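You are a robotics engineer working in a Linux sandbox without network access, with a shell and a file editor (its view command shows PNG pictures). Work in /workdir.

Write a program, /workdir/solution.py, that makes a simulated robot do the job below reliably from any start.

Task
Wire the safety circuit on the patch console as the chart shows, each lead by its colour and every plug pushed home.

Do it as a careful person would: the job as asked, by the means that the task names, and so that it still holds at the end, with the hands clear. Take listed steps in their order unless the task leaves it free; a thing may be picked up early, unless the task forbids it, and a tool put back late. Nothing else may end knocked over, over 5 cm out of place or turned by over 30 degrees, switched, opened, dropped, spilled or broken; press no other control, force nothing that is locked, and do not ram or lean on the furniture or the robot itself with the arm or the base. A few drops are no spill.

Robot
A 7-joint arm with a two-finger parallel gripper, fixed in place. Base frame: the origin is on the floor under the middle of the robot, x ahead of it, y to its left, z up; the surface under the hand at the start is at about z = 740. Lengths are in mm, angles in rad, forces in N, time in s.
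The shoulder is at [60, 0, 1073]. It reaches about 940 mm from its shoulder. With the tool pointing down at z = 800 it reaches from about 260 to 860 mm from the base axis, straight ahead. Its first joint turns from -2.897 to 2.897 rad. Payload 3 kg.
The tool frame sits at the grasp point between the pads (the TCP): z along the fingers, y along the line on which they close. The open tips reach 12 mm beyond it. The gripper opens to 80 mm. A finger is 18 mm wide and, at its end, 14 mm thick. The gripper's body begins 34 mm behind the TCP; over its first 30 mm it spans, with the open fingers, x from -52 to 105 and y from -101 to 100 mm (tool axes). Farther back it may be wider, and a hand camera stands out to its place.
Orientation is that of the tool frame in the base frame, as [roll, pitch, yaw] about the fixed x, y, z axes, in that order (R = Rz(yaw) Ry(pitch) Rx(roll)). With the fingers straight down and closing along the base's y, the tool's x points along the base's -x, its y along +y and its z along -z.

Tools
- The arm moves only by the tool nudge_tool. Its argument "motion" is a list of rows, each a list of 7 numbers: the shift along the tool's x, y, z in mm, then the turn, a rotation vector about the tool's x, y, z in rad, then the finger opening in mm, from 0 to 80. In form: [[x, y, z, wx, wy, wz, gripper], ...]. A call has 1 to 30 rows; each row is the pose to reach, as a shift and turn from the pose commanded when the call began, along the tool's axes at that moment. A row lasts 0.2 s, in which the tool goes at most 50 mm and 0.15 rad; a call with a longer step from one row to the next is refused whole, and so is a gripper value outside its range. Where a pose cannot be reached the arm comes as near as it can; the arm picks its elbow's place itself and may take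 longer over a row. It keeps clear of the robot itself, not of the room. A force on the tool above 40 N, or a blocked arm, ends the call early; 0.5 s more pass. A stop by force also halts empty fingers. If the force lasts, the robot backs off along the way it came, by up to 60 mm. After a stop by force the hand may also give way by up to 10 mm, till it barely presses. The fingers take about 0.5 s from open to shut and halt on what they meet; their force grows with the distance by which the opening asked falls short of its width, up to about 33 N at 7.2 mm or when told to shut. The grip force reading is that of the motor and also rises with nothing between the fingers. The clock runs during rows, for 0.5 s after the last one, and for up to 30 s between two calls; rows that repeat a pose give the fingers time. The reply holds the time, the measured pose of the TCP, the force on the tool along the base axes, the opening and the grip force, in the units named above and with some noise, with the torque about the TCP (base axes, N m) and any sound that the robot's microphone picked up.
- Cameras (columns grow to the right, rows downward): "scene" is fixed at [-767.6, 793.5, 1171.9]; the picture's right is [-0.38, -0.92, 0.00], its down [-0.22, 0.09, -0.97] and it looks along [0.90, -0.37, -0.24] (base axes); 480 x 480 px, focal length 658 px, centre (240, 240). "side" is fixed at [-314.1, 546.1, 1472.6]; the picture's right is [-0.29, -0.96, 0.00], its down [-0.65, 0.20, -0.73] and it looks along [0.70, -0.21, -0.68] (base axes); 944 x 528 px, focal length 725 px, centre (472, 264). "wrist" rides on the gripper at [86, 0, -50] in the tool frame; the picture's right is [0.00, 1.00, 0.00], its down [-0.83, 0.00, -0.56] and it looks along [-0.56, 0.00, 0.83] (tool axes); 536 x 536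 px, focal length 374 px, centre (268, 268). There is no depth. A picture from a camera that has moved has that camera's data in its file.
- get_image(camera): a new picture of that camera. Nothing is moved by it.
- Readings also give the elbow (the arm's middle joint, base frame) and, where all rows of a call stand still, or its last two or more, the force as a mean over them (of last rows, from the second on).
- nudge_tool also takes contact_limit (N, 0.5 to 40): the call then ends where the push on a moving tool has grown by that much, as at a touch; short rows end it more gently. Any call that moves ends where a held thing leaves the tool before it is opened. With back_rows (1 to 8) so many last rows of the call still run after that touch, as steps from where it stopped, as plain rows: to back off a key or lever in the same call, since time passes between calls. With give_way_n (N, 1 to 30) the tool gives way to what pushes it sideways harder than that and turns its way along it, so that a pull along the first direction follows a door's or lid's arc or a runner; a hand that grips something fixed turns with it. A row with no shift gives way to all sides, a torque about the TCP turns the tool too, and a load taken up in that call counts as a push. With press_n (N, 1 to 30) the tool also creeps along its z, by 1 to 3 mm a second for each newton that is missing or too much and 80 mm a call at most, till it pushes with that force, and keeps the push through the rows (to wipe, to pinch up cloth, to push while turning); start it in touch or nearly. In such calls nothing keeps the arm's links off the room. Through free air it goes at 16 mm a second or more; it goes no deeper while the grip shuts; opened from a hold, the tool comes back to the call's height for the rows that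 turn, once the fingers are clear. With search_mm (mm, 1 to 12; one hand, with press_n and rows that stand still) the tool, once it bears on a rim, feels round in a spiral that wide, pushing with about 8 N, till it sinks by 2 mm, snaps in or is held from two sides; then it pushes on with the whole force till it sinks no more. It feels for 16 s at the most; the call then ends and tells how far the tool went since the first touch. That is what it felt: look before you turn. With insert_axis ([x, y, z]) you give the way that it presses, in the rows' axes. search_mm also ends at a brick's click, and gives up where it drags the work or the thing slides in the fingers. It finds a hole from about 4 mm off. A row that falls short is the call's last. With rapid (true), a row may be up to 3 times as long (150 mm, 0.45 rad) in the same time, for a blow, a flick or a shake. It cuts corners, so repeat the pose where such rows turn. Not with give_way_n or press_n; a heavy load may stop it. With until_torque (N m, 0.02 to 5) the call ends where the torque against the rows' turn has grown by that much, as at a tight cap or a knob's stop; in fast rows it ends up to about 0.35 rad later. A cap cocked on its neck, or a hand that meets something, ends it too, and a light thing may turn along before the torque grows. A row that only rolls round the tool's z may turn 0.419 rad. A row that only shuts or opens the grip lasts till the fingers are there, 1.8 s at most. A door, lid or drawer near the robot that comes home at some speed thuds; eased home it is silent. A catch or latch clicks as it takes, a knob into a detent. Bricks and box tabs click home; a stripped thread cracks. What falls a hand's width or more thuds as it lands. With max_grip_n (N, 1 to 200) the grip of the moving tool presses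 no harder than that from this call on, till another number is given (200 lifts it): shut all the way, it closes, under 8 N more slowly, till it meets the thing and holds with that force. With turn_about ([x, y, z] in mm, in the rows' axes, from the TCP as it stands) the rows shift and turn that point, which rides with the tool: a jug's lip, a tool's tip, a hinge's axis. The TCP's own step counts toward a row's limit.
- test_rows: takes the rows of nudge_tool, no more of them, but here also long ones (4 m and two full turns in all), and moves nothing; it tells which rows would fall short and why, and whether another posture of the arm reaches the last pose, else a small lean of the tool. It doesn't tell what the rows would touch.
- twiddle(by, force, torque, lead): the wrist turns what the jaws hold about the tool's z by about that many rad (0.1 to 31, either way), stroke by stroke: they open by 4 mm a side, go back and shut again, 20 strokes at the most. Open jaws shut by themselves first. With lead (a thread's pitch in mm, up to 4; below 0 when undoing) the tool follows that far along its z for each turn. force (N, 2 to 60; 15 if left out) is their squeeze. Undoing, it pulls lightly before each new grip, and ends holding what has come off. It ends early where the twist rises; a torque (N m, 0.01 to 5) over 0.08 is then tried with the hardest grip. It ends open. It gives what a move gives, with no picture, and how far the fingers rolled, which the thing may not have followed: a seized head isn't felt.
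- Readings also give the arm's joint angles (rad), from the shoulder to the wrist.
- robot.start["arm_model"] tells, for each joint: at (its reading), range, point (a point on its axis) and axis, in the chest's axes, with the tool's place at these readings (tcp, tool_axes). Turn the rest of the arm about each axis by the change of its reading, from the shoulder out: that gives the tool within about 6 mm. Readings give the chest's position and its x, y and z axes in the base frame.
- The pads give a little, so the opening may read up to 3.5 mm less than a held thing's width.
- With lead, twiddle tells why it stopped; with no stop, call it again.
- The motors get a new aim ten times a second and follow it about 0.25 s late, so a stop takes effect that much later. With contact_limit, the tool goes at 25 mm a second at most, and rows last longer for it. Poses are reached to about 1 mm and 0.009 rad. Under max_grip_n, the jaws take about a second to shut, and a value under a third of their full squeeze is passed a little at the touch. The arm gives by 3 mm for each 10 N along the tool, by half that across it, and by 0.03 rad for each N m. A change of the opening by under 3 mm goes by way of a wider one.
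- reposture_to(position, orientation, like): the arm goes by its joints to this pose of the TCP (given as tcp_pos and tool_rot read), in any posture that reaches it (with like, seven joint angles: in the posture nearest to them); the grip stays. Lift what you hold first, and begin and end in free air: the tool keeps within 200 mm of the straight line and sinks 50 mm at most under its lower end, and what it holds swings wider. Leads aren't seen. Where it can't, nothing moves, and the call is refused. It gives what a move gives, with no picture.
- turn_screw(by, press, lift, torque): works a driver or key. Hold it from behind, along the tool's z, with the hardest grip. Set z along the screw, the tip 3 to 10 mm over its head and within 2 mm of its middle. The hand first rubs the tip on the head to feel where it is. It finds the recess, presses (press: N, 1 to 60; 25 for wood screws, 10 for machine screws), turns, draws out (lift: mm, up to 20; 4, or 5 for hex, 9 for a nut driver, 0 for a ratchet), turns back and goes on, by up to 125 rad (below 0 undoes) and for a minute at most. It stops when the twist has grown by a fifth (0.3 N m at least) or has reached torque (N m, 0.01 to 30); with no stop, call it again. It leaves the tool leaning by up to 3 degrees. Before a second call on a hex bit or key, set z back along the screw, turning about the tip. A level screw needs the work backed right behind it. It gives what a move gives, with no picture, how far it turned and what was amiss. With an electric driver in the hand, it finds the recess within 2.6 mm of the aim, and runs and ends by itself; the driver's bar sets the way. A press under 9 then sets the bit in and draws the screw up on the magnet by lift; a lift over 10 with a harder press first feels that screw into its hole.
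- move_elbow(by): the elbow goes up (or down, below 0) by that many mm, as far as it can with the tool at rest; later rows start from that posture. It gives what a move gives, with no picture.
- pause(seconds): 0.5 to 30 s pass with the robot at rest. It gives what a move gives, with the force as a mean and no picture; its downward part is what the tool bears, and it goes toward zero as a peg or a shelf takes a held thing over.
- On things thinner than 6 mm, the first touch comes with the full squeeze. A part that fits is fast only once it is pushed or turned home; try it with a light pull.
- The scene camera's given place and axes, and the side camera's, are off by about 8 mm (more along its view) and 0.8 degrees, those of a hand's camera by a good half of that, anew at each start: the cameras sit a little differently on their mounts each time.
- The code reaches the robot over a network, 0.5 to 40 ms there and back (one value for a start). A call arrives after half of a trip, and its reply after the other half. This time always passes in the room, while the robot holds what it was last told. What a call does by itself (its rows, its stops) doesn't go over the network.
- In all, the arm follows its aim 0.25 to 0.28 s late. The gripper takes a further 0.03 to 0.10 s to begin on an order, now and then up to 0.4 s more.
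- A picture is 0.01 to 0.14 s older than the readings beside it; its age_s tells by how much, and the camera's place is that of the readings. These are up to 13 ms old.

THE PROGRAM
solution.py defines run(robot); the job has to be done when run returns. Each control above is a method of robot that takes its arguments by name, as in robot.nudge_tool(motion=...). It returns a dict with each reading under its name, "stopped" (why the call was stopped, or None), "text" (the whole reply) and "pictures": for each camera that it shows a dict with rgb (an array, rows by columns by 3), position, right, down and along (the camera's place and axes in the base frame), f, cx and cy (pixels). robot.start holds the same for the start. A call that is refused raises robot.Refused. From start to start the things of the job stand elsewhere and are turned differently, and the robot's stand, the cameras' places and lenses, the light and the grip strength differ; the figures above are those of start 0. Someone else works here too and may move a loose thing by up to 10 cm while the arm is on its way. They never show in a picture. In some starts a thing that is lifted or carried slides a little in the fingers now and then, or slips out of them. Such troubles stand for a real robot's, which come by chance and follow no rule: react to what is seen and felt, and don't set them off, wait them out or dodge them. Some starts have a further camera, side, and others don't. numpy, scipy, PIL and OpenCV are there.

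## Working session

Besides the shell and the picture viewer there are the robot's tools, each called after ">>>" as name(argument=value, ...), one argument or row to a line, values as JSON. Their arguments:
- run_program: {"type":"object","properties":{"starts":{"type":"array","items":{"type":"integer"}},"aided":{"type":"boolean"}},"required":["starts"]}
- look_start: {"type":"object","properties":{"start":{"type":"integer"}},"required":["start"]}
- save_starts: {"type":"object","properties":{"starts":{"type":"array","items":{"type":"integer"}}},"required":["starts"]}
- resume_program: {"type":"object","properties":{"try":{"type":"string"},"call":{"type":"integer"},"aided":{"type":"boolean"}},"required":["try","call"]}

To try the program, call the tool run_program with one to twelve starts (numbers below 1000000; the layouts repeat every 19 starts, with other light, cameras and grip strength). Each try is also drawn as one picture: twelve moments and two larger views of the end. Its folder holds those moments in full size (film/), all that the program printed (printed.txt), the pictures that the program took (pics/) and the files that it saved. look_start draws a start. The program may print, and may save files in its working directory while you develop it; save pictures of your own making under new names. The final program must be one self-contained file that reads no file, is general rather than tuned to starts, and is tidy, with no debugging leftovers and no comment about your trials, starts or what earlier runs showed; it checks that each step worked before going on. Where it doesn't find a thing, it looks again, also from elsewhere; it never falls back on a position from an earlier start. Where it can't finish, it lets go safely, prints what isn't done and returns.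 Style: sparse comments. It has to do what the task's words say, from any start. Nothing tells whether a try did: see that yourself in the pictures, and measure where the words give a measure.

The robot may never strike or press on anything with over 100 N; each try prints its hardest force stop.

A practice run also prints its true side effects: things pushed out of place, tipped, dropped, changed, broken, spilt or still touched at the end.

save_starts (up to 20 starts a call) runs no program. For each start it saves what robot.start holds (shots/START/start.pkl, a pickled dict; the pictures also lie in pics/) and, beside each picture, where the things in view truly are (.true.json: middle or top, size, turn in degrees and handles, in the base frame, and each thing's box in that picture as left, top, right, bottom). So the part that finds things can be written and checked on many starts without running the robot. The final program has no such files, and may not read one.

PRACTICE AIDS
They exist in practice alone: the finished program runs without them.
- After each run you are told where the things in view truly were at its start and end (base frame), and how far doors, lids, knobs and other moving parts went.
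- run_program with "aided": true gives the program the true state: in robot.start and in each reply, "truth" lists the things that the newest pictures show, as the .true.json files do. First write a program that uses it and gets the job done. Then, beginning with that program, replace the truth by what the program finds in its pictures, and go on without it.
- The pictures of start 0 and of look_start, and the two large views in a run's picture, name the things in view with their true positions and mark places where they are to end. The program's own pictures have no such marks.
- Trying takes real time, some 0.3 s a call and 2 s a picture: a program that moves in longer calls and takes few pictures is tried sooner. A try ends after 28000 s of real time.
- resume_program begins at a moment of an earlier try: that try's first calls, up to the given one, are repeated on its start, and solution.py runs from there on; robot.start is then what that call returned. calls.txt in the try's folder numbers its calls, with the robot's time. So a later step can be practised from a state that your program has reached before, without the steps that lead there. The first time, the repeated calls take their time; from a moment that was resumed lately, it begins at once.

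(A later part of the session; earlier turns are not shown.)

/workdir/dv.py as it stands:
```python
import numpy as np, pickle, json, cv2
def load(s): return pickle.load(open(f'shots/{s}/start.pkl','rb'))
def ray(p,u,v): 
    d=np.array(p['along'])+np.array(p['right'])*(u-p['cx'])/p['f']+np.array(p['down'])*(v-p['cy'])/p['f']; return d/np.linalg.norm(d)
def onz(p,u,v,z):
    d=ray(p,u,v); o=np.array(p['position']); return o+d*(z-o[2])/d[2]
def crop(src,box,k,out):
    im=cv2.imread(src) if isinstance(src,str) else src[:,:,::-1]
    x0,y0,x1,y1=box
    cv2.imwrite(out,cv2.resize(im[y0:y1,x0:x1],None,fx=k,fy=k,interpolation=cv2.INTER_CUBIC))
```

View /workdir/view/a.png

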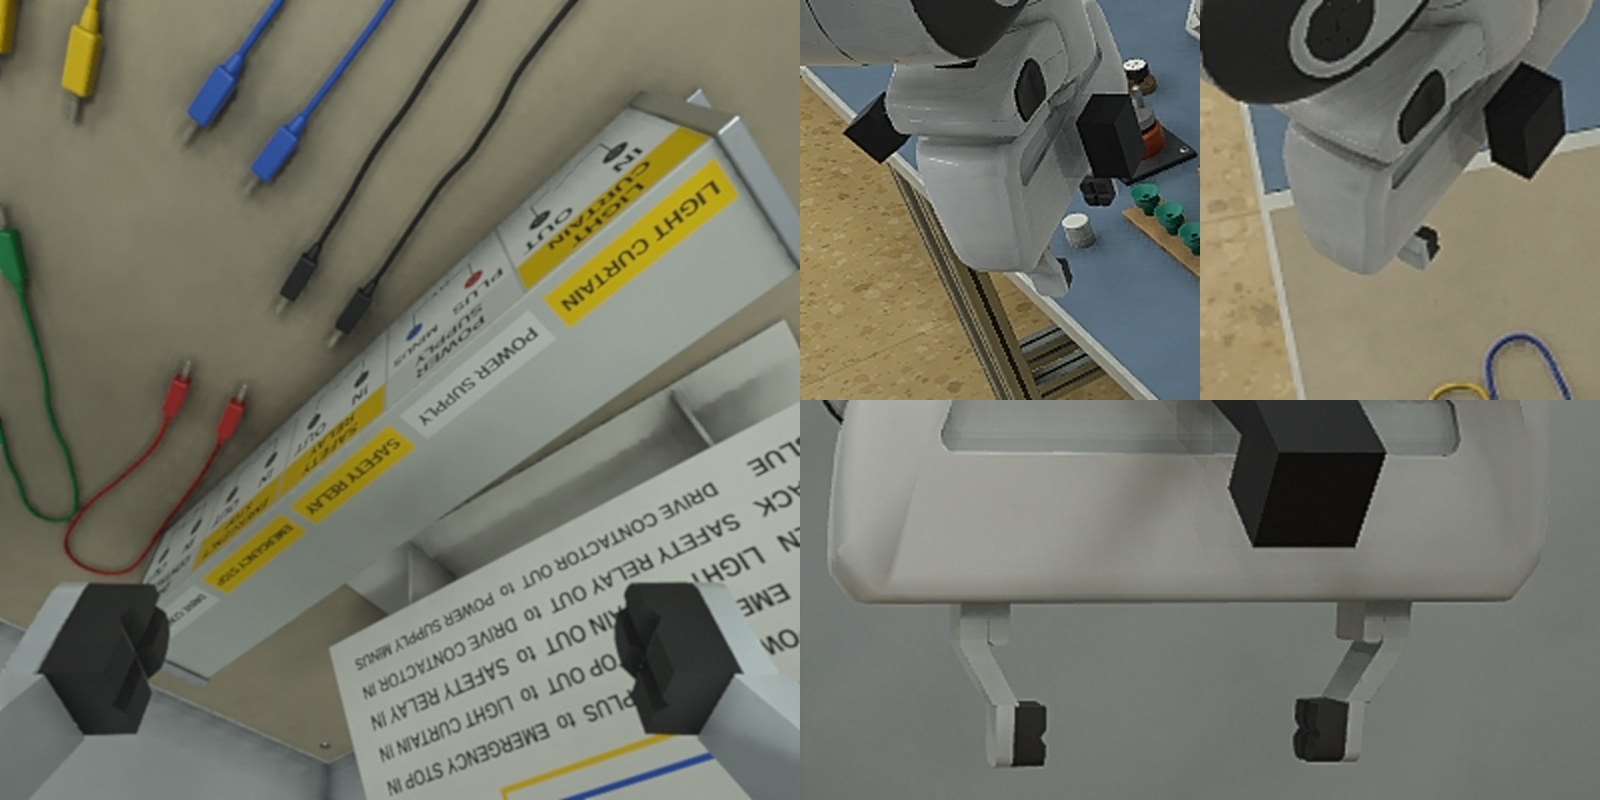

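```bash
cd /workdir; python3 -c "
from dv import *
from scipy.spatial.transform import Rotation as Ro
np.set_printoptions(precision=3,suppress=True)
for s in range(19):
    d=load(s); p=d['pictures']['wrist']; R=Ro.from_euler('xyz',d['tool_rot']).as_matrix()
    print(s,R.T@(p['position']-np.array(d['tcp_pos'])),R.T@p['right'],R.T@p['along'],p['f'],d['pictures']['scene']['position'],d['pictures']['scene']['f'],d['pictures']['scene']['rgb'].shape,d['pictures']['side']['position'])
from PIL import Image, ImageDraw
for c,w in (('wrist',400),('scene',400)):
    W=Image.new('RGB',(w*5,w*4))
    for s in range(19):
        im=Image.open(f'shots/{s}/pics/000_{c}.png').convert('RGB').resize((w,w))
        ImageDraw.Draw(im).text((5,5),str(s),fill=(255,0,0))
        W.paste(im,((s%5)*w,(s//5)*w))
    W.save(f'view/{c}.png')
"
```

```text
0 [ 85.699   1.121 -49.701] [-0.     1.     0.001] [-0.563 -0.001  0.827] 373.5 [-767.6  793.5 1171.9] 658.5 (480, 480, 3) [-314.1  546.1 1472.6]
1 [ 86.7     1.135 -49.801] [ 0.001  1.    -0.001] [-0.563  0.001  0.826] 373.5 [-507.6  891.6 1533.4] 659.4 (480, 480, 3) [ 226.6  393.7 1769.1]
2 [ 87.1     0.519 -50.2  ] [ 0.001  1.    -0.001] [-0.562  0.002  0.827] 373.5 [-566.5  872.9 1531. ] 659.4 (480, 480, 3) [-750.9 1458.1 1408.4]
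3 [ 86.2     0.735 -50.2  ] [-0.     1.    -0.001] [-0.562  0.001  0.827] 373.5 [  54.  -248.4 1607.6] 571.9 (480, 480, 3) [  74.4  807.2 1214.9]
4 [ 85.9     0.685 -49.9  ] [-0.001  1.     0.002] [-0.562 -0.002  0.827] 373.5 [-300.4  807.8 1438.4] 471.6 (480, 480, 3) [-554.2  408.3 1078.1]
5 [ 85.7    -0.795 -49.7  ] [-0.002  1.     0.001] [-0.562 -0.001  0.827] 373.5 [-683.6  925.8 1224.4] 659.4 (480, 480, 3) [ 346.4 -166.2 1537.8]
6 [ 85.999   0.922 -49.701] [-0.001  1.     0.   ] [-0.561 -0.001  0.828] 373.5 [-501.1  836.7 1646.9] 659.4 (480, 480, 3) [-1118.4   747.6  1441.3]
7 [ 87.3    -0.644 -49.7  ] [-0.001  1.     0.001] [-0.563 -0.001  0.827] 373.5 [-156.7  794.7 1455.1] 501.8 (480, 480, 3) [-719.3  729.7 1145.6]
8 [ 85.6     0.955 -50.1  ] [-0.002  1.     0.002] [-0.562 -0.002  0.827] 373.5 [-244.1  545.9 1396.4] 566.6 (480, 480, 3) [-1110.6   452.3  1240.3]
9 [ 87.3    -0.781 -49.8  ] [ 0.001  1.    -0.   ] [-0.564  0.001  0.826] 373.5 [-602.7  867.7 1301.1] 659.4 (480, 480, 3) [-1362.5  1267.   1571.8]
10 [ 85.5    -0.571 -50.   ] [0.002 1.    0.001] [-0.562  0.     0.827] 373.5 [-335.1  581.1 1904.3] 604.8 (480, 480, 3) [-422.6  454.  1247.9]
11 [ 87.3     0.106 -49.7  ] [-0.     1.    -0.002] [-0.562  0.001  0.827] 373.5 [  96.   654.5 1487.3] 491.4 (480, 480, 3) [-672.  1676.5 1774.6]
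12 [ 85.6    -0.471 -50.   ] [-0.  1. -0.] [-0.564  0.     0.826] 373.5 [-195.3  400.7 1631.2] 462.2 (480, 480, 3) [-832.2  680.  1124.2]
13 [ 86.5    -1.206 -49.901] [ 0.001  1.    -0.   ] [-0.562  0.001  0.827] 373.5 [-436.8  619.4 1833.4] 659.4 (480, 480, 3) [-450.3  542.7 1149.5]
14 [ 85.599   0.93  -49.7  ] [-0.     1.    -0.002] [-0.562  0.001  0.827] 373.5 [-533.   261.  1093.2] 618.6 (480, 480, 3) [ 528.4   11.6 1739.6]
15 [ 85.1    -0.095 -50.1  ] [ 0.     1.    -0.002] [-0.562  0.002  0.827] 373.5 [-405.1  657.7 1442.2] 415.3 (480, 480, 3) [-1152.9  1048.1  1393.8]
16 [ 85.499  -0.921 -50.001] [0.002 1.    0.001] [-0.561 -0.     0.828] 373.5 [-195.6  773.  1437.5] 634.0 (480, 480, 3) [-865.6 1202.1 1537. ]
17 [ 86.5    -1.015 -50.   ] [-0.001  1.    -0.   ] [-0.561 -0.     0.828] 373.5 [-247.6  560.8 1549.6] 461.6 (480, 480, 3) [-781.3  768.7 1208.2]
18 [ 86.801  -0.928 -49.9  ] [0.001 1.    0.   ] [-0.562  0.     0.827] 373.5 [  54.9  497.5 1444.3] 192.4 (480, 480, 3) [ -12.8  851.2 1134.3]
```

View /workdir/view/wrist.png

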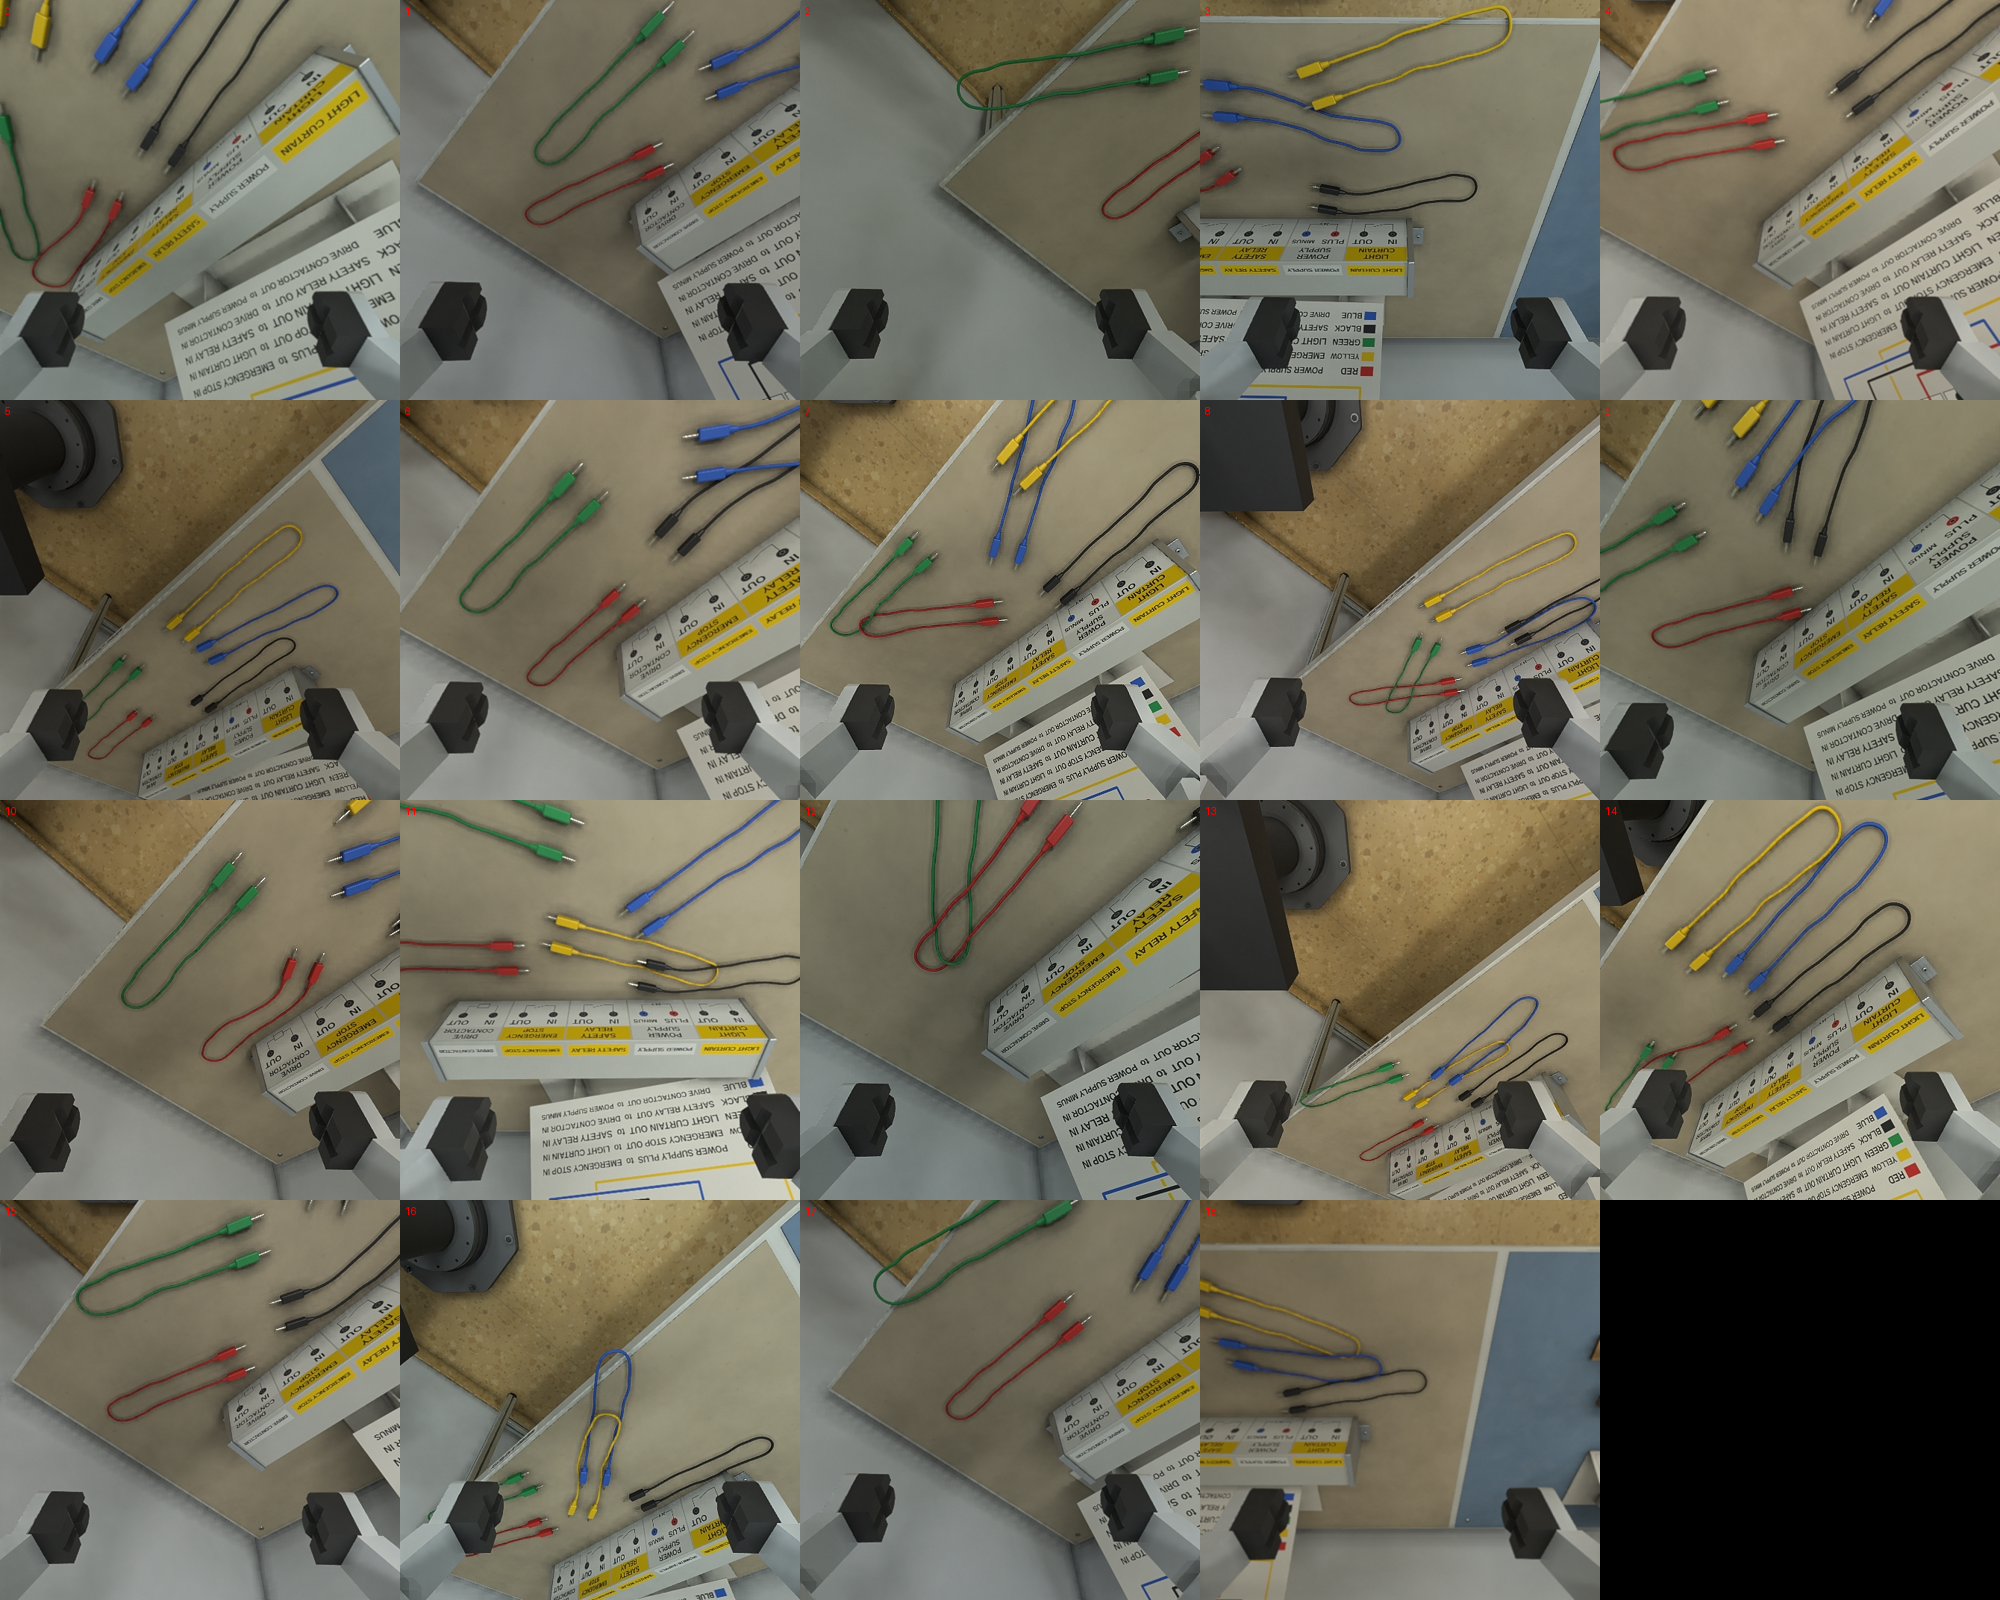

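View /workdir/view/scene.png

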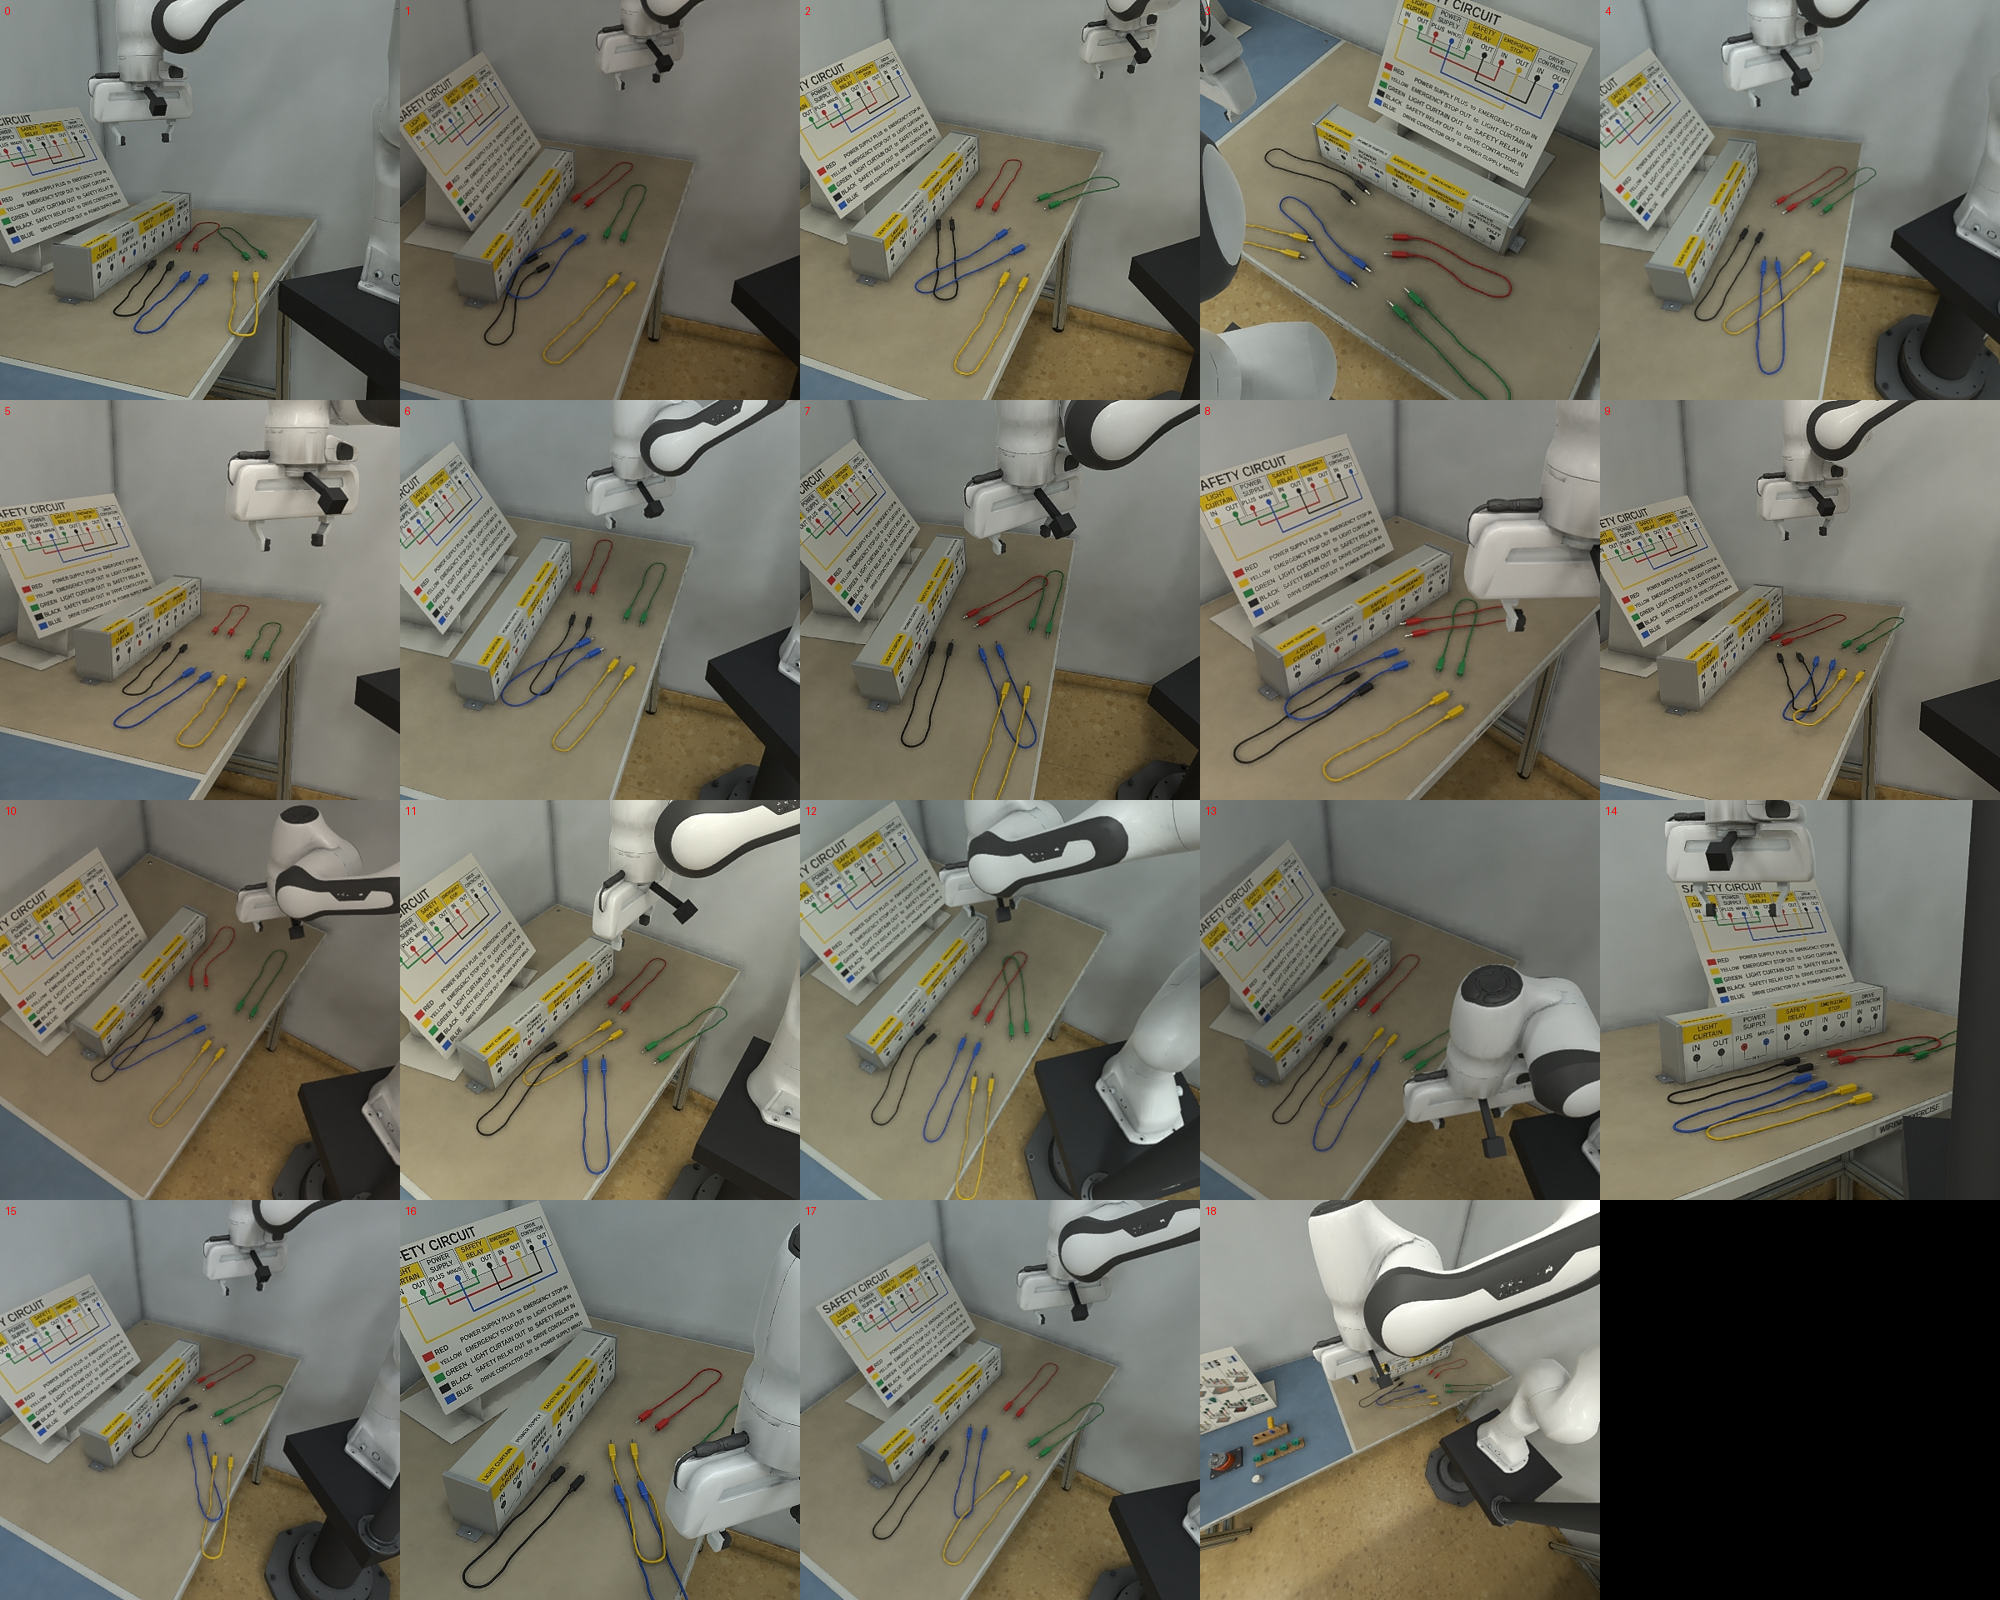

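```bash
cd /workdir; cat > base0.py <<'E'
import numpy as np, pickle
from scipy.spatial.transform import Rotation as Ro
np.set_printoptions(precision=2,suppress=True,linewidth=160)
def frame(yaw,tilt=0.0):
    """tool -x points along yaw; tilt>0 leans the fingers towards yaw"""
    f=np.array([np.cos(yaw),np.sin(yaw),0]); z=np.array([0,0,-1.0])
    Z=z*np.cos(tilt)+f*np.sin(tilt); X=-f*np.cos(tilt)+z*np.sin(tilt)
    return np.c_[X,np.cross(Z,X),Z]
class Arm:
    def __init__(s,robot):
        s.r=robot; s.take(robot.start); s.grip=80.; s.log=[]
    def take(s,d):
        s.d=d; s.p=np.array(d['tcp_pos']); s.R=Ro.from_euler('xyz',d['tool_rot']).as_matrix(); return d
    def move(s,p,R=None,grip=None,step=40,hold=1,**k):
        R=s.R if R is None else R
        if grip is not None: s.grip=grip
        dp=s.R.T@(np.array(p)-s.p); w=Ro.from_matrix(s.R.T@R).as_rotvec()
        n=int(max(1,np.ceil(np.linalg.norm(dp)/step),np.ceil(np.linalg.norm(w)/0.13)))
        if n+hold>30:
            s.move(s.p+(np.array(p)-s.p)/2,s.R@Ro.from_rotvec(w/2).as_matrix(),step=step,hold=0,**k); return s.move(p,R,step=step,hold=hold,**k)
        rows=[[*map(float,dp*t),*map(float,w*t),float(s.grip)] for t in [i/n for i in range(1,n+1)]+[1]*hold]
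        d=s.take(s.r.nudge_tool(motion=rows,**k))
        print('move',np.array(p),'err',s.p-p,Ro.from_matrix(s.R.T@R).as_rotvec()*57.3,d['stopped'],d['wrist_force'],d['gripper_width'],d['joint angles'],list(d.get('pictures',{})))
        return d
    def shot(s,cam='wrist',tag=''):
        d=s.take(s.r.get_image(camera=cam)); s.log.append((tag,cam,d)); return d
    def save(s): pickle.dump(s.log,open('log.pkl','wb'))
E
cat base0.py > solution.py; cat >> solution.py <<'E'
def run(robot):
    a=Arm(robot)
    yaw=np.radians(46); n=np.array([np.cos(yaw),np.sin(yaw),0]); u=np.array([n[1],-n[0],0]); C=np.array([400,432,740.]); Z=np.array([0,0,1.])
    def P(x,y,z): return C+u*x+n*y+Z*z
    for x,y,z,yy,t in [(0,-200,300,0,0),(0,-200,300,0,20),(0,-200,250,0,50),(-120,-120,120,0,15),(0,-120,120,0,15),(120,-120,120,0,15),(120,-60,70,0,15),(-120,-60,70,0,15),(-120,-150,150,-30,0),(120,-150,150,30,0),(0,-130,300,0,-30),(-80,-130,150,0,-30)]:
        d=a.move(P(x,y,z),frame(yaw+np.radians(yy),np.radians(t)),hold=2)
        d=a.shot()
    print(d['text'])
    a.move(P(-200,-150,330),frame(np.radians(-17+90)),hold=2)
    a.shot('side'); a.shot('scene')
    a.move(P(-100,-150,150),frame(np.radians(-17+90)),hold=2,grip=12)
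    a.shot('side'); a.shot('scene'); a.shot()
    a.save()
E
```

```text
(no output)
```

>>> run_program(
  starts=[0],
  aided=true,
)

```text
start 0: the program crashed; ended at 2 s after 2 calls; force stops 0; side effects: none; picture: runs/002_start0/film.png
truly, at the start (base frame, mm): red lead middle [548.0, 226.0, 743.0]; red plug middle [423.0, 293.0, 746.0], turned 150.0 degrees; red plug middle [444.0, 330.0, 746.0], turned 150.0 degrees; yellow lead middle [81.0, 339.0, 742.0]; yellow plug middle [198.0, 251.0, 746.0], turned -134.0 degrees; yellow plug middle [218.0, 288.0, 746.0], turned -145.0 degrees; green lead middle [456.0, 168.0, 743.0]; green plug middle [310.0, 170.0, 746.0], turned 166.0 degrees; green plug middle [316.0, 211.0, 746.0], turned 160.0 degrees; black lead middle [232.0, 490.0, 743.0]; black plug middle [338.0, 390.0, 746.0], turned 139.0 degrees; black plug middle [362.0, 424.0, 746.0], turned 132.0 degrees; blue lead middle [145.0, 469.0, 743.0]; blue plug middle [234.0, 354.0, 746.0], turned 123.0 degrees; blue plug middle [263.0, 384.0, 746.0], turned 125.0 degrees; wiring chart middle [575.0, 619.0, 908.0], turned -50.0 degrees
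truly, at the end (base frame, mm): red lead middle [548.0, 226.0, 743.0]; red plug middle [423.0, 293.0, 746.0], turned 150.0 degrees; red plug middle [444.0, 330.0, 746.0], turned 150.0 degrees; yellow lead middle [81.0, 339.0, 742.0]; yellow plug middle [198.0, 251.0, 746.0], turned -134.0 degrees; yellow plug middle [218.0, 288.0, 746.0], turned -145.0 degrees; green lead middle [456.0, 168.0, 743.0]; green plug middle [310.0, 170.0, 746.0], turned 166.0 degrees; green plug middle [316.0, 211.0, 746.0], turned 160.0 degrees; black lead middle [232.0, 490.0, 743.0]; black plug middle [338.0, 390.0, 746.0], turned 139.0 degrees; black plug middle [362.0, 424.0, 746.0], turned 132.0 degrees; blue lead middle [145.0, 469.0, 743.0]; blue plug middle [234.0, 354.0, 746.0], turned 123.0 degrees; blue plug middle [263.0, 384.0, 746.0], turned 125.0 degrees
move [ 261.07  288.13 1040.  ] err [ 0.13 -0.43 -2.4 ] [ 0.02  0.17 -0.07] None [0.1, -0.1, 0.1] 79.9 [1.1, -0.59, -0.138, 2.724, -0.091, 1.0, 0.234] []
Traceback (most recent call last):
  File "solution.py", line 34, in run
    d=a.shot()
  File "solution.py", line 26, in shot
    d=s.take(s.r.get_image(camera=cam)); s.log.append((tag,cam,d)); return d
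  File "solution.py", line 13, in take
    s.d=d; s.p=np.array(d['tcp_pos']); s.R=Ro.from_euler('xyz',d['tool_rot']).as_matrix(); return d
                        ~^^^^^^^^^^^
KeyError: 'tcp_pos'
```

```bash
cd /workdir; sed -i "s/d=s.take(s.r.get_image(camera=cam)); s.log.append((tag,cam,d)); return d/d=s.r.get_image(camera=cam); s.log.append((tag,cam,d,s.d)); return d/" base0.py solution.py; sed -i "s/    print(d\['text'\])/    print(d['text'],list(d)); print(a.d['text'],list(a.d))/" solution.py
```

```text
(no output)
```

>>> run_program(
  starts=[0],
  aided=true,
)

```text
start 0: the program ran to its end; ended at 28 s after 31 calls; force stops 0; side effects: none; picture: runs/003_start0/film.png
truly, at the start (base frame, mm): red lead middle [548.0, 226.0, 743.0]; red plug middle [423.0, 293.0, 746.0], turned 150.0 degrees; red plug middle [444.0, 330.0, 746.0], turned 150.0 degrees; yellow lead middle [81.0, 339.0, 742.0]; yellow plug middle [198.0, 251.0, 746.0], turned -134.0 degrees; yellow plug middle [218.0, 288.0, 746.0], turned -145.0 degrees; green lead middle [456.0, 168.0, 743.0]; green plug middle [310.0, 170.0, 746.0], turned 166.0 degrees; green plug middle [316.0, 211.0, 746.0], turned 160.0 degrees; black lead middle [232.0, 490.0, 743.0]; black plug middle [338.0, 390.0, 746.0], turned 139.0 degrees; black plug middle [362.0, 424.0, 746.0], turned 132.0 degrees; blue lead middle [145.0, 469.0, 743.0]; blue plug middle [234.0, 354.0, 746.0], turned 123.0 degrees; blue plug middle [263.0, 384.0, 746.0], turned 125.0 degrees; wiring chart middle [575.0, 619.0, 908.0], turned -50.0 degrees
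truly, at the end (base frame, mm): red lead middle [548.0, 226.0, 743.0]; red plug middle [423.0, 293.0, 746.0], turned 150.0 degrees; red plug middle [444.0, 330.0, 746.0], turned 150.0 degrees; yellow lead middle [81.0, 339.0, 742.0]; yellow plug middle [198.0, 251.0, 746.0], turned -134.0 degrees; yellow plug middle [218.0, 288.0, 746.0], turned -145.0 degrees; green lead middle [456.0, 168.0, 743.0]; green plug middle [310.0, 170.0, 746.0], turned 166.0 degrees; green plug middle [316.0, 211.0, 746.0], turned 160.0 degrees; black lead middle [232.0, 490.0, 743.0]; black plug middle [338.0, 390.0, 746.0], turned 139.0 degrees; black plug middle [362.0, 424.0, 746.0], turned 132.0 degrees; blue lead middle [145.0, 469.0, 743.0]; blue plug middle [234.0, 354.0, 746.0], turned 123.0 degrees; blue plug middle [263.0, 384.0, 746.0], turned 125.0 degrees; wiring chart middle [575.0, 619.0, 908.0], turned -50.0 degrees
9 [1.464, -0.906, -0.71, 3.033, -1.306, 0.553, 1.059] []
move [230.32 429.04 860.  ] err [-0.62 -3.14 -2.9 ] [0.05 0.01 0.32] None [-0.4, 0.2, 0.4] 79.9 [1.772, 0.159, -0.574, 2.681, -0.195, 0.086, 0.597] []
move [316.64 345.68 860.  ] err [-1.84 -0.88  1.5 ] [-0.01  0.07 -0.12] None [0.2, -0.7, 0.5] 79.9 [1.435, 0.07, -0.499, 2.791, -0.08, 0.03, 0.22] []
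move [402.96 262.32 860.  ] err [1.04 1.78 1.7 ] [ 0.09 -0.27 -0.01] None [0.0, -0.3, 0.7] 79.9 [0.915, 0.075, -0.178, 2.751, 0.469, 0.07, -0.529] []
move [444.64 305.48 810.  ] err [1.66 0.02 0.4 ] [ 0.12 -0.1   0.1 ] None [-0.2, -0.3, -0.3] 79.9 [0.827, 0.356, -0.04, 2.505, 0.749, 0.028, -0.759] []
move [272.  472.2 810. ] err [-1.  -0.3 -2.7] [-0.35  0.01 -0.13] None [0.1, -0.6, 0.4] 79.9 [1.717, 0.457, -0.429, 2.435, 0.607, 0.077, -0.054] []
move [209.48 407.46 890.  ] err [ 1.72  0.54 -2.9 ] [0.32 0.23 0.08] None [-0.6, 0.9, 0.0] 79.9 [2.475, 0.037, -1.248, 2.62, 0.068, 0.506, 0.887] []
move [382.12 240.74 890.  ] err [-0.62 -0.94  4.  ] [ 0.21 -0.17  0.01] None [-0.3, -0.6, 0.1] 79.9 [1.972, -0.442, -1.44, 2.67, -0.74, 0.679, -0.159] []
move [ 309.69  338.49 1040.  ] err [0.11 1.41 1.8 ] [ 0.21 -0.02 -0.11] None [0.7, 0.4, 0.2] 79.9 [2.278, -0.091, -1.344, 2.128, -0.009, 1.553, 0.159] []
move [252.15 394.06 890.  ] err [-3.15 -0.86  0.2 ] [-0.26 -0.02 -0.11] None [-0.7, -0.5, 0.1] 79.9 [2.075, 0.457, -1.035, 2.204, 0.492, 1.297, -0.101] []
taken ['stopped', 'text', 'taken', 'truth', 'pictures']
clock: 24.0
tcp_pos: [249.0, 393.2, 890.2]
tool_rot: [-3.136, -0.524, -2.341]
wrist_force: [-0.7, -0.5, 0.1]
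mean force: [-0.24, 0.29, -0.75]
ft_torque: [0.01, 0.01, 0.04]
gripper_width: 79.9
grip_force: 0.1
joint angles: [2.075, 0.457, -1.035, 2.204, 0.492, 1.297, -0.101]
elbow: [35.8, 187.8, 1338.0]
joints allow a turn about the tool's z of: [2.443, -3.665]
chest position: [-0.1, 0.1, 1073.0]
chest axes: [[1.0, 0.0, 0.0], [0.0, 1.0, 0.0], [0.0, 0.0, 1.0]] ['stopped', 'text', 'clock', 'tcp_pos', 'tool_rot', 'wrist_force', 'mean force', 'ft_torque', 'gripper_width', 'grip_force', 'joint angles', 'elbow', "joints allow a turn about the tool's z of", 'chest position', 'chest axes', 'truth', 'pictures']
move [ 151.93  463.03 1070.  ] err [ 0.37 -2.23 -2.3 ] [ 0.21  0.29 -0.09] None [-0.5, 0.0, -0.4] 79.9 [2.32, -0.37, -0.887, 2.327, -0.323, 1.073, 0.353] []
move [223.87 393.56 890.  ] err [ 0.73 -0.06 -0.2 ] [-0.32 -0.17  0.43] None [-0.1, 0.6, -0.3] 12.1 [2.482, -0.059, -1.325, 2.639, -0.126, 0.522, -0.012] []
```

```bash
cd /workdir; ls runs/003_start0 runs/003_start0/pics | head -60; head -5 runs/003_start0/printed.txt; head -8 runs/003_start0/calls.txt | cut -c1-300; cat >> dv.py <<'E'
def sheet(ims,cols,out,w=None,labels=None):
    ims=[np.ascontiguousarray(i) for i in ims]
    if w: ims=[cv2.resize(i,(w,int(i.shape[0]*w/i.shape[1])),interpolation=cv2.INTER_AREA if w<i.shape[1] else cv2.INTER_CUBIC) for i in ims]
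    H=max(i.shape[0] for i in ims); W=max(i.shape[1] for i in ims); rows=(len(ims)+cols-1)//cols
    S=np.zeros((H*rows,W*cols,3),np.uint8)
    for k,i in enumerate(ims):
        i=i.copy(); cv2.putText(i,str(labels[k] if labels else k),(4,16),0,0.5,(255,0,255),1)
        S[(k//cols)*H:(k//cols)*H+i.shape[0],(k%cols)*W:(k%cols)*W+i.shape[1]]=i
    cv2.imwrite(out,S[:,:,::-1])
E
python3 -c "
from dv import *
L=pickle.load(open('runs/003_start0/log.pkl','rb'))
sheet([l[2]['pictures']['wrist']['rgb'][::-1,::-1] for l in L if l[1]=='wrist'][:12],4,'view/a.png',w=500)
print(L[0][2]['text'],L[0][2]['truth'][:2])
"
```

```text
runs/003_start0:
calls.txt
film
film.png
log.pkl
pics
printed.txt
solution.py

runs/003_start0/pics:
000_scene.json
000_scene.png
000_side.json
000_side.png
000_wrist.json
000_wrist.png
002_wrist.json
002_wrist.png
004_wrist.json
004_wrist.png
007_wrist.json
007_wrist.png
009_wrist.json
009_wrist.png
011_wrist.json
011_wrist.png
014_wrist.json
014_wrist.png
016_wrist.json
016_wrist.png
018_wrist.json
018_wrist.png
021_wrist.json
021_wrist.png
023_wrist.json
023_wrist.png
025_wrist.json
025_wrist.png
028_wrist.json
028_wrist.png
030_side.json
030_side.png
031_scene.json
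031_scene.png
033_side.json
033_side.png
034_scene.json
034_scene.png
035_wrist.json
035_wrist.png
move [ 261.07  288.13 1040.  ] err [ 0.13 -0.43 -2.4 ] [ 0.02  0.17 -0.07] None [0.1, -0.1, 0.1] 79.9 [1.1, -0.59, -0.138, 2.724, -0.091, 1.0, 0.234] []
move [ 261.07  288.13 1040.  ] err [ 0.43 -0.23  1.4 ] [ 0.13 -0.29  0.09] None [-0.1, -0.4, 0.7] 79.9 [1.038, -0.784, -0.077, 2.948, -0.185, 0.642, 0.298] []
move [261.07 288.13 990.  ] err [ 0.33  1.77 26.2 ] [ -0.18 -14.88  -0.08] None [0.3, 0.2, 0.4] 79.9 [1.464, -0.906, -0.71, 3.033, -1.306, 0.553, 1.059] []
move [230.32 429.04 860.  ] err [-0.62 -3.14 -2.9 ] [0.05 0.01 0.32] None [-0.4, 0.2, 0.4] 79.9 [1.772, 0.159, -0.574, 2.681, -0.195, 0.086, 0.597] []
move [316.64 345.68 860.  ] err [-1.84 -0.88  1.5 ] [-0.01  0.07 -0.12] None [0.2, -0.7, 0.5] 79.9 [1.435, 0.07, -0.499, 2.791, -0.08, 0.03, 0.22] []
1 2.4 s nudge_tool
2 2.4 s get_image
3 3.9 s nudge_tool
4 3.9 s get_image
5 5.8 s nudge_tool
6 5.9 s get_image
7 8.2 s nudge_tool
8 8.2 s get_image
taken [{'name': 'red lead', 'centre': [548.0, 226.0, 743.0], 'corners': [[603.0, 150.0, 742.0], [632.0, 186.0, 742.0], [468.0, 317.0, 746.0], [448.0, 280.0, 746.0]], 'top_z': 746.0}, {'name': 'red plug', 'centre': [423.0, 293.0, 746.0], 'size': [12.0, 12.0, 59.0], 'yaw': 150.0, 'tilt': 90, 'foot_top_z': [740.0, 752.0]}]
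```

View /workdir/view/a.png

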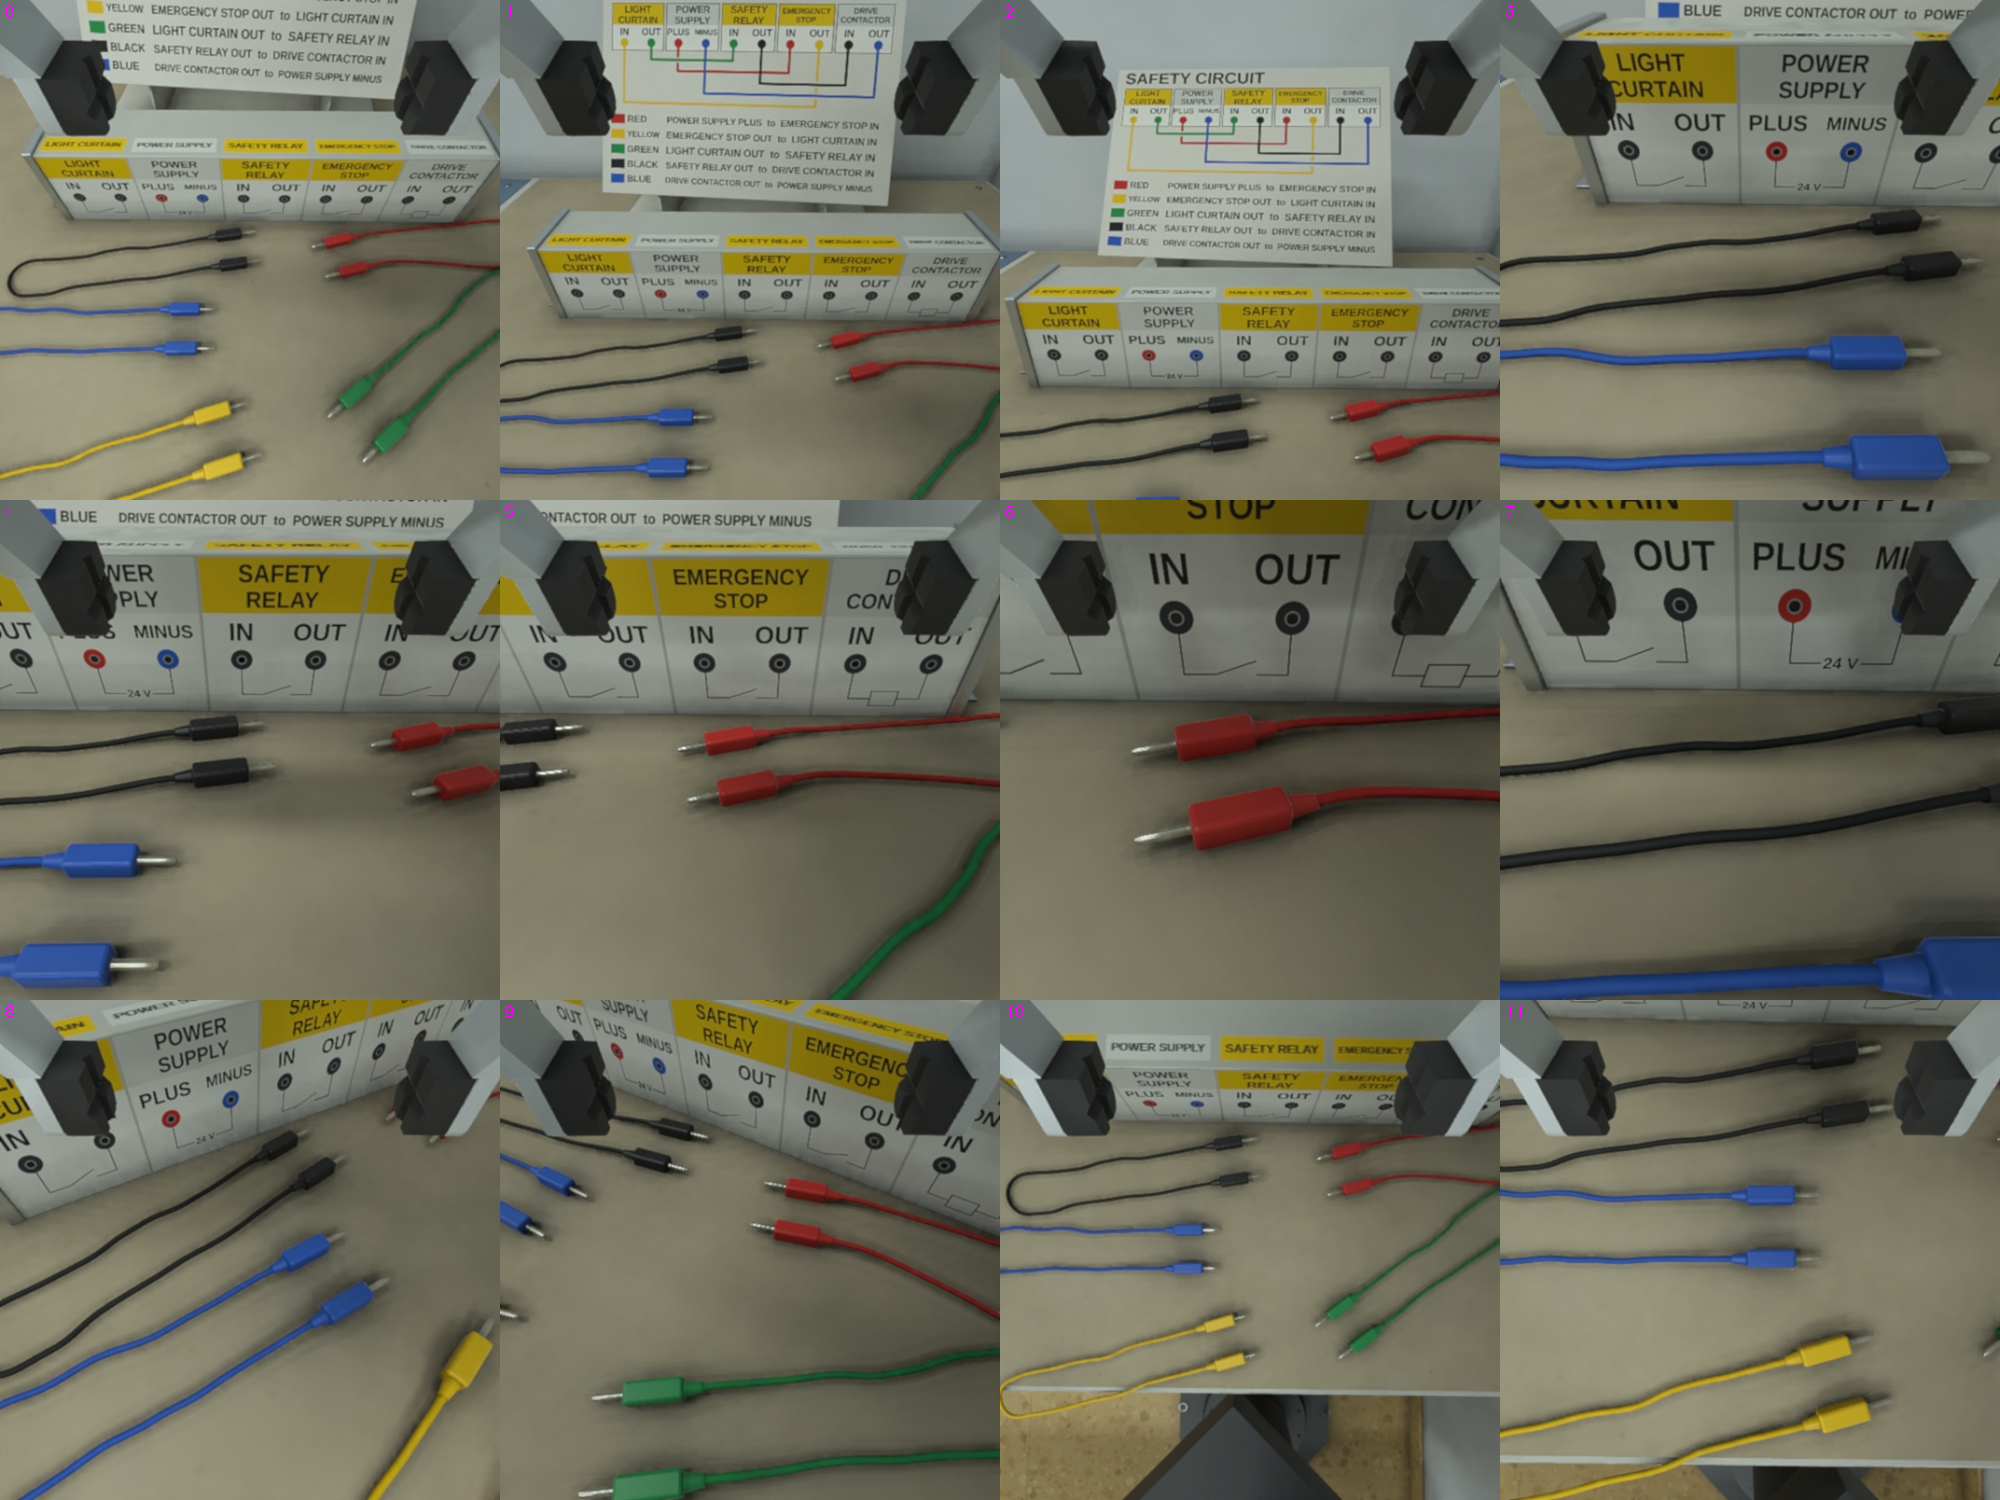

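```bash
cd /workdir; python3 -c "
from dv import *
L=pickle.load(open('runs/003_start0/log.pkl','rb'))
ims=[l[2]['pictures'][l[1]]['rgb'] for l in L[12:]]
sheet([ims[0],ims[2],cv2.resize(ims[3][60:324,:472],None,fx=2,fy=2,interpolation=cv2.INTER_CUBIC),cv2.resize(ims[4][::-1,::-1][:264,32:504],None,fx=2,fy=2,interpolation=cv2.INTER_CUBIC)],2,'view/a.png')
"
```

```text
(no output)
```

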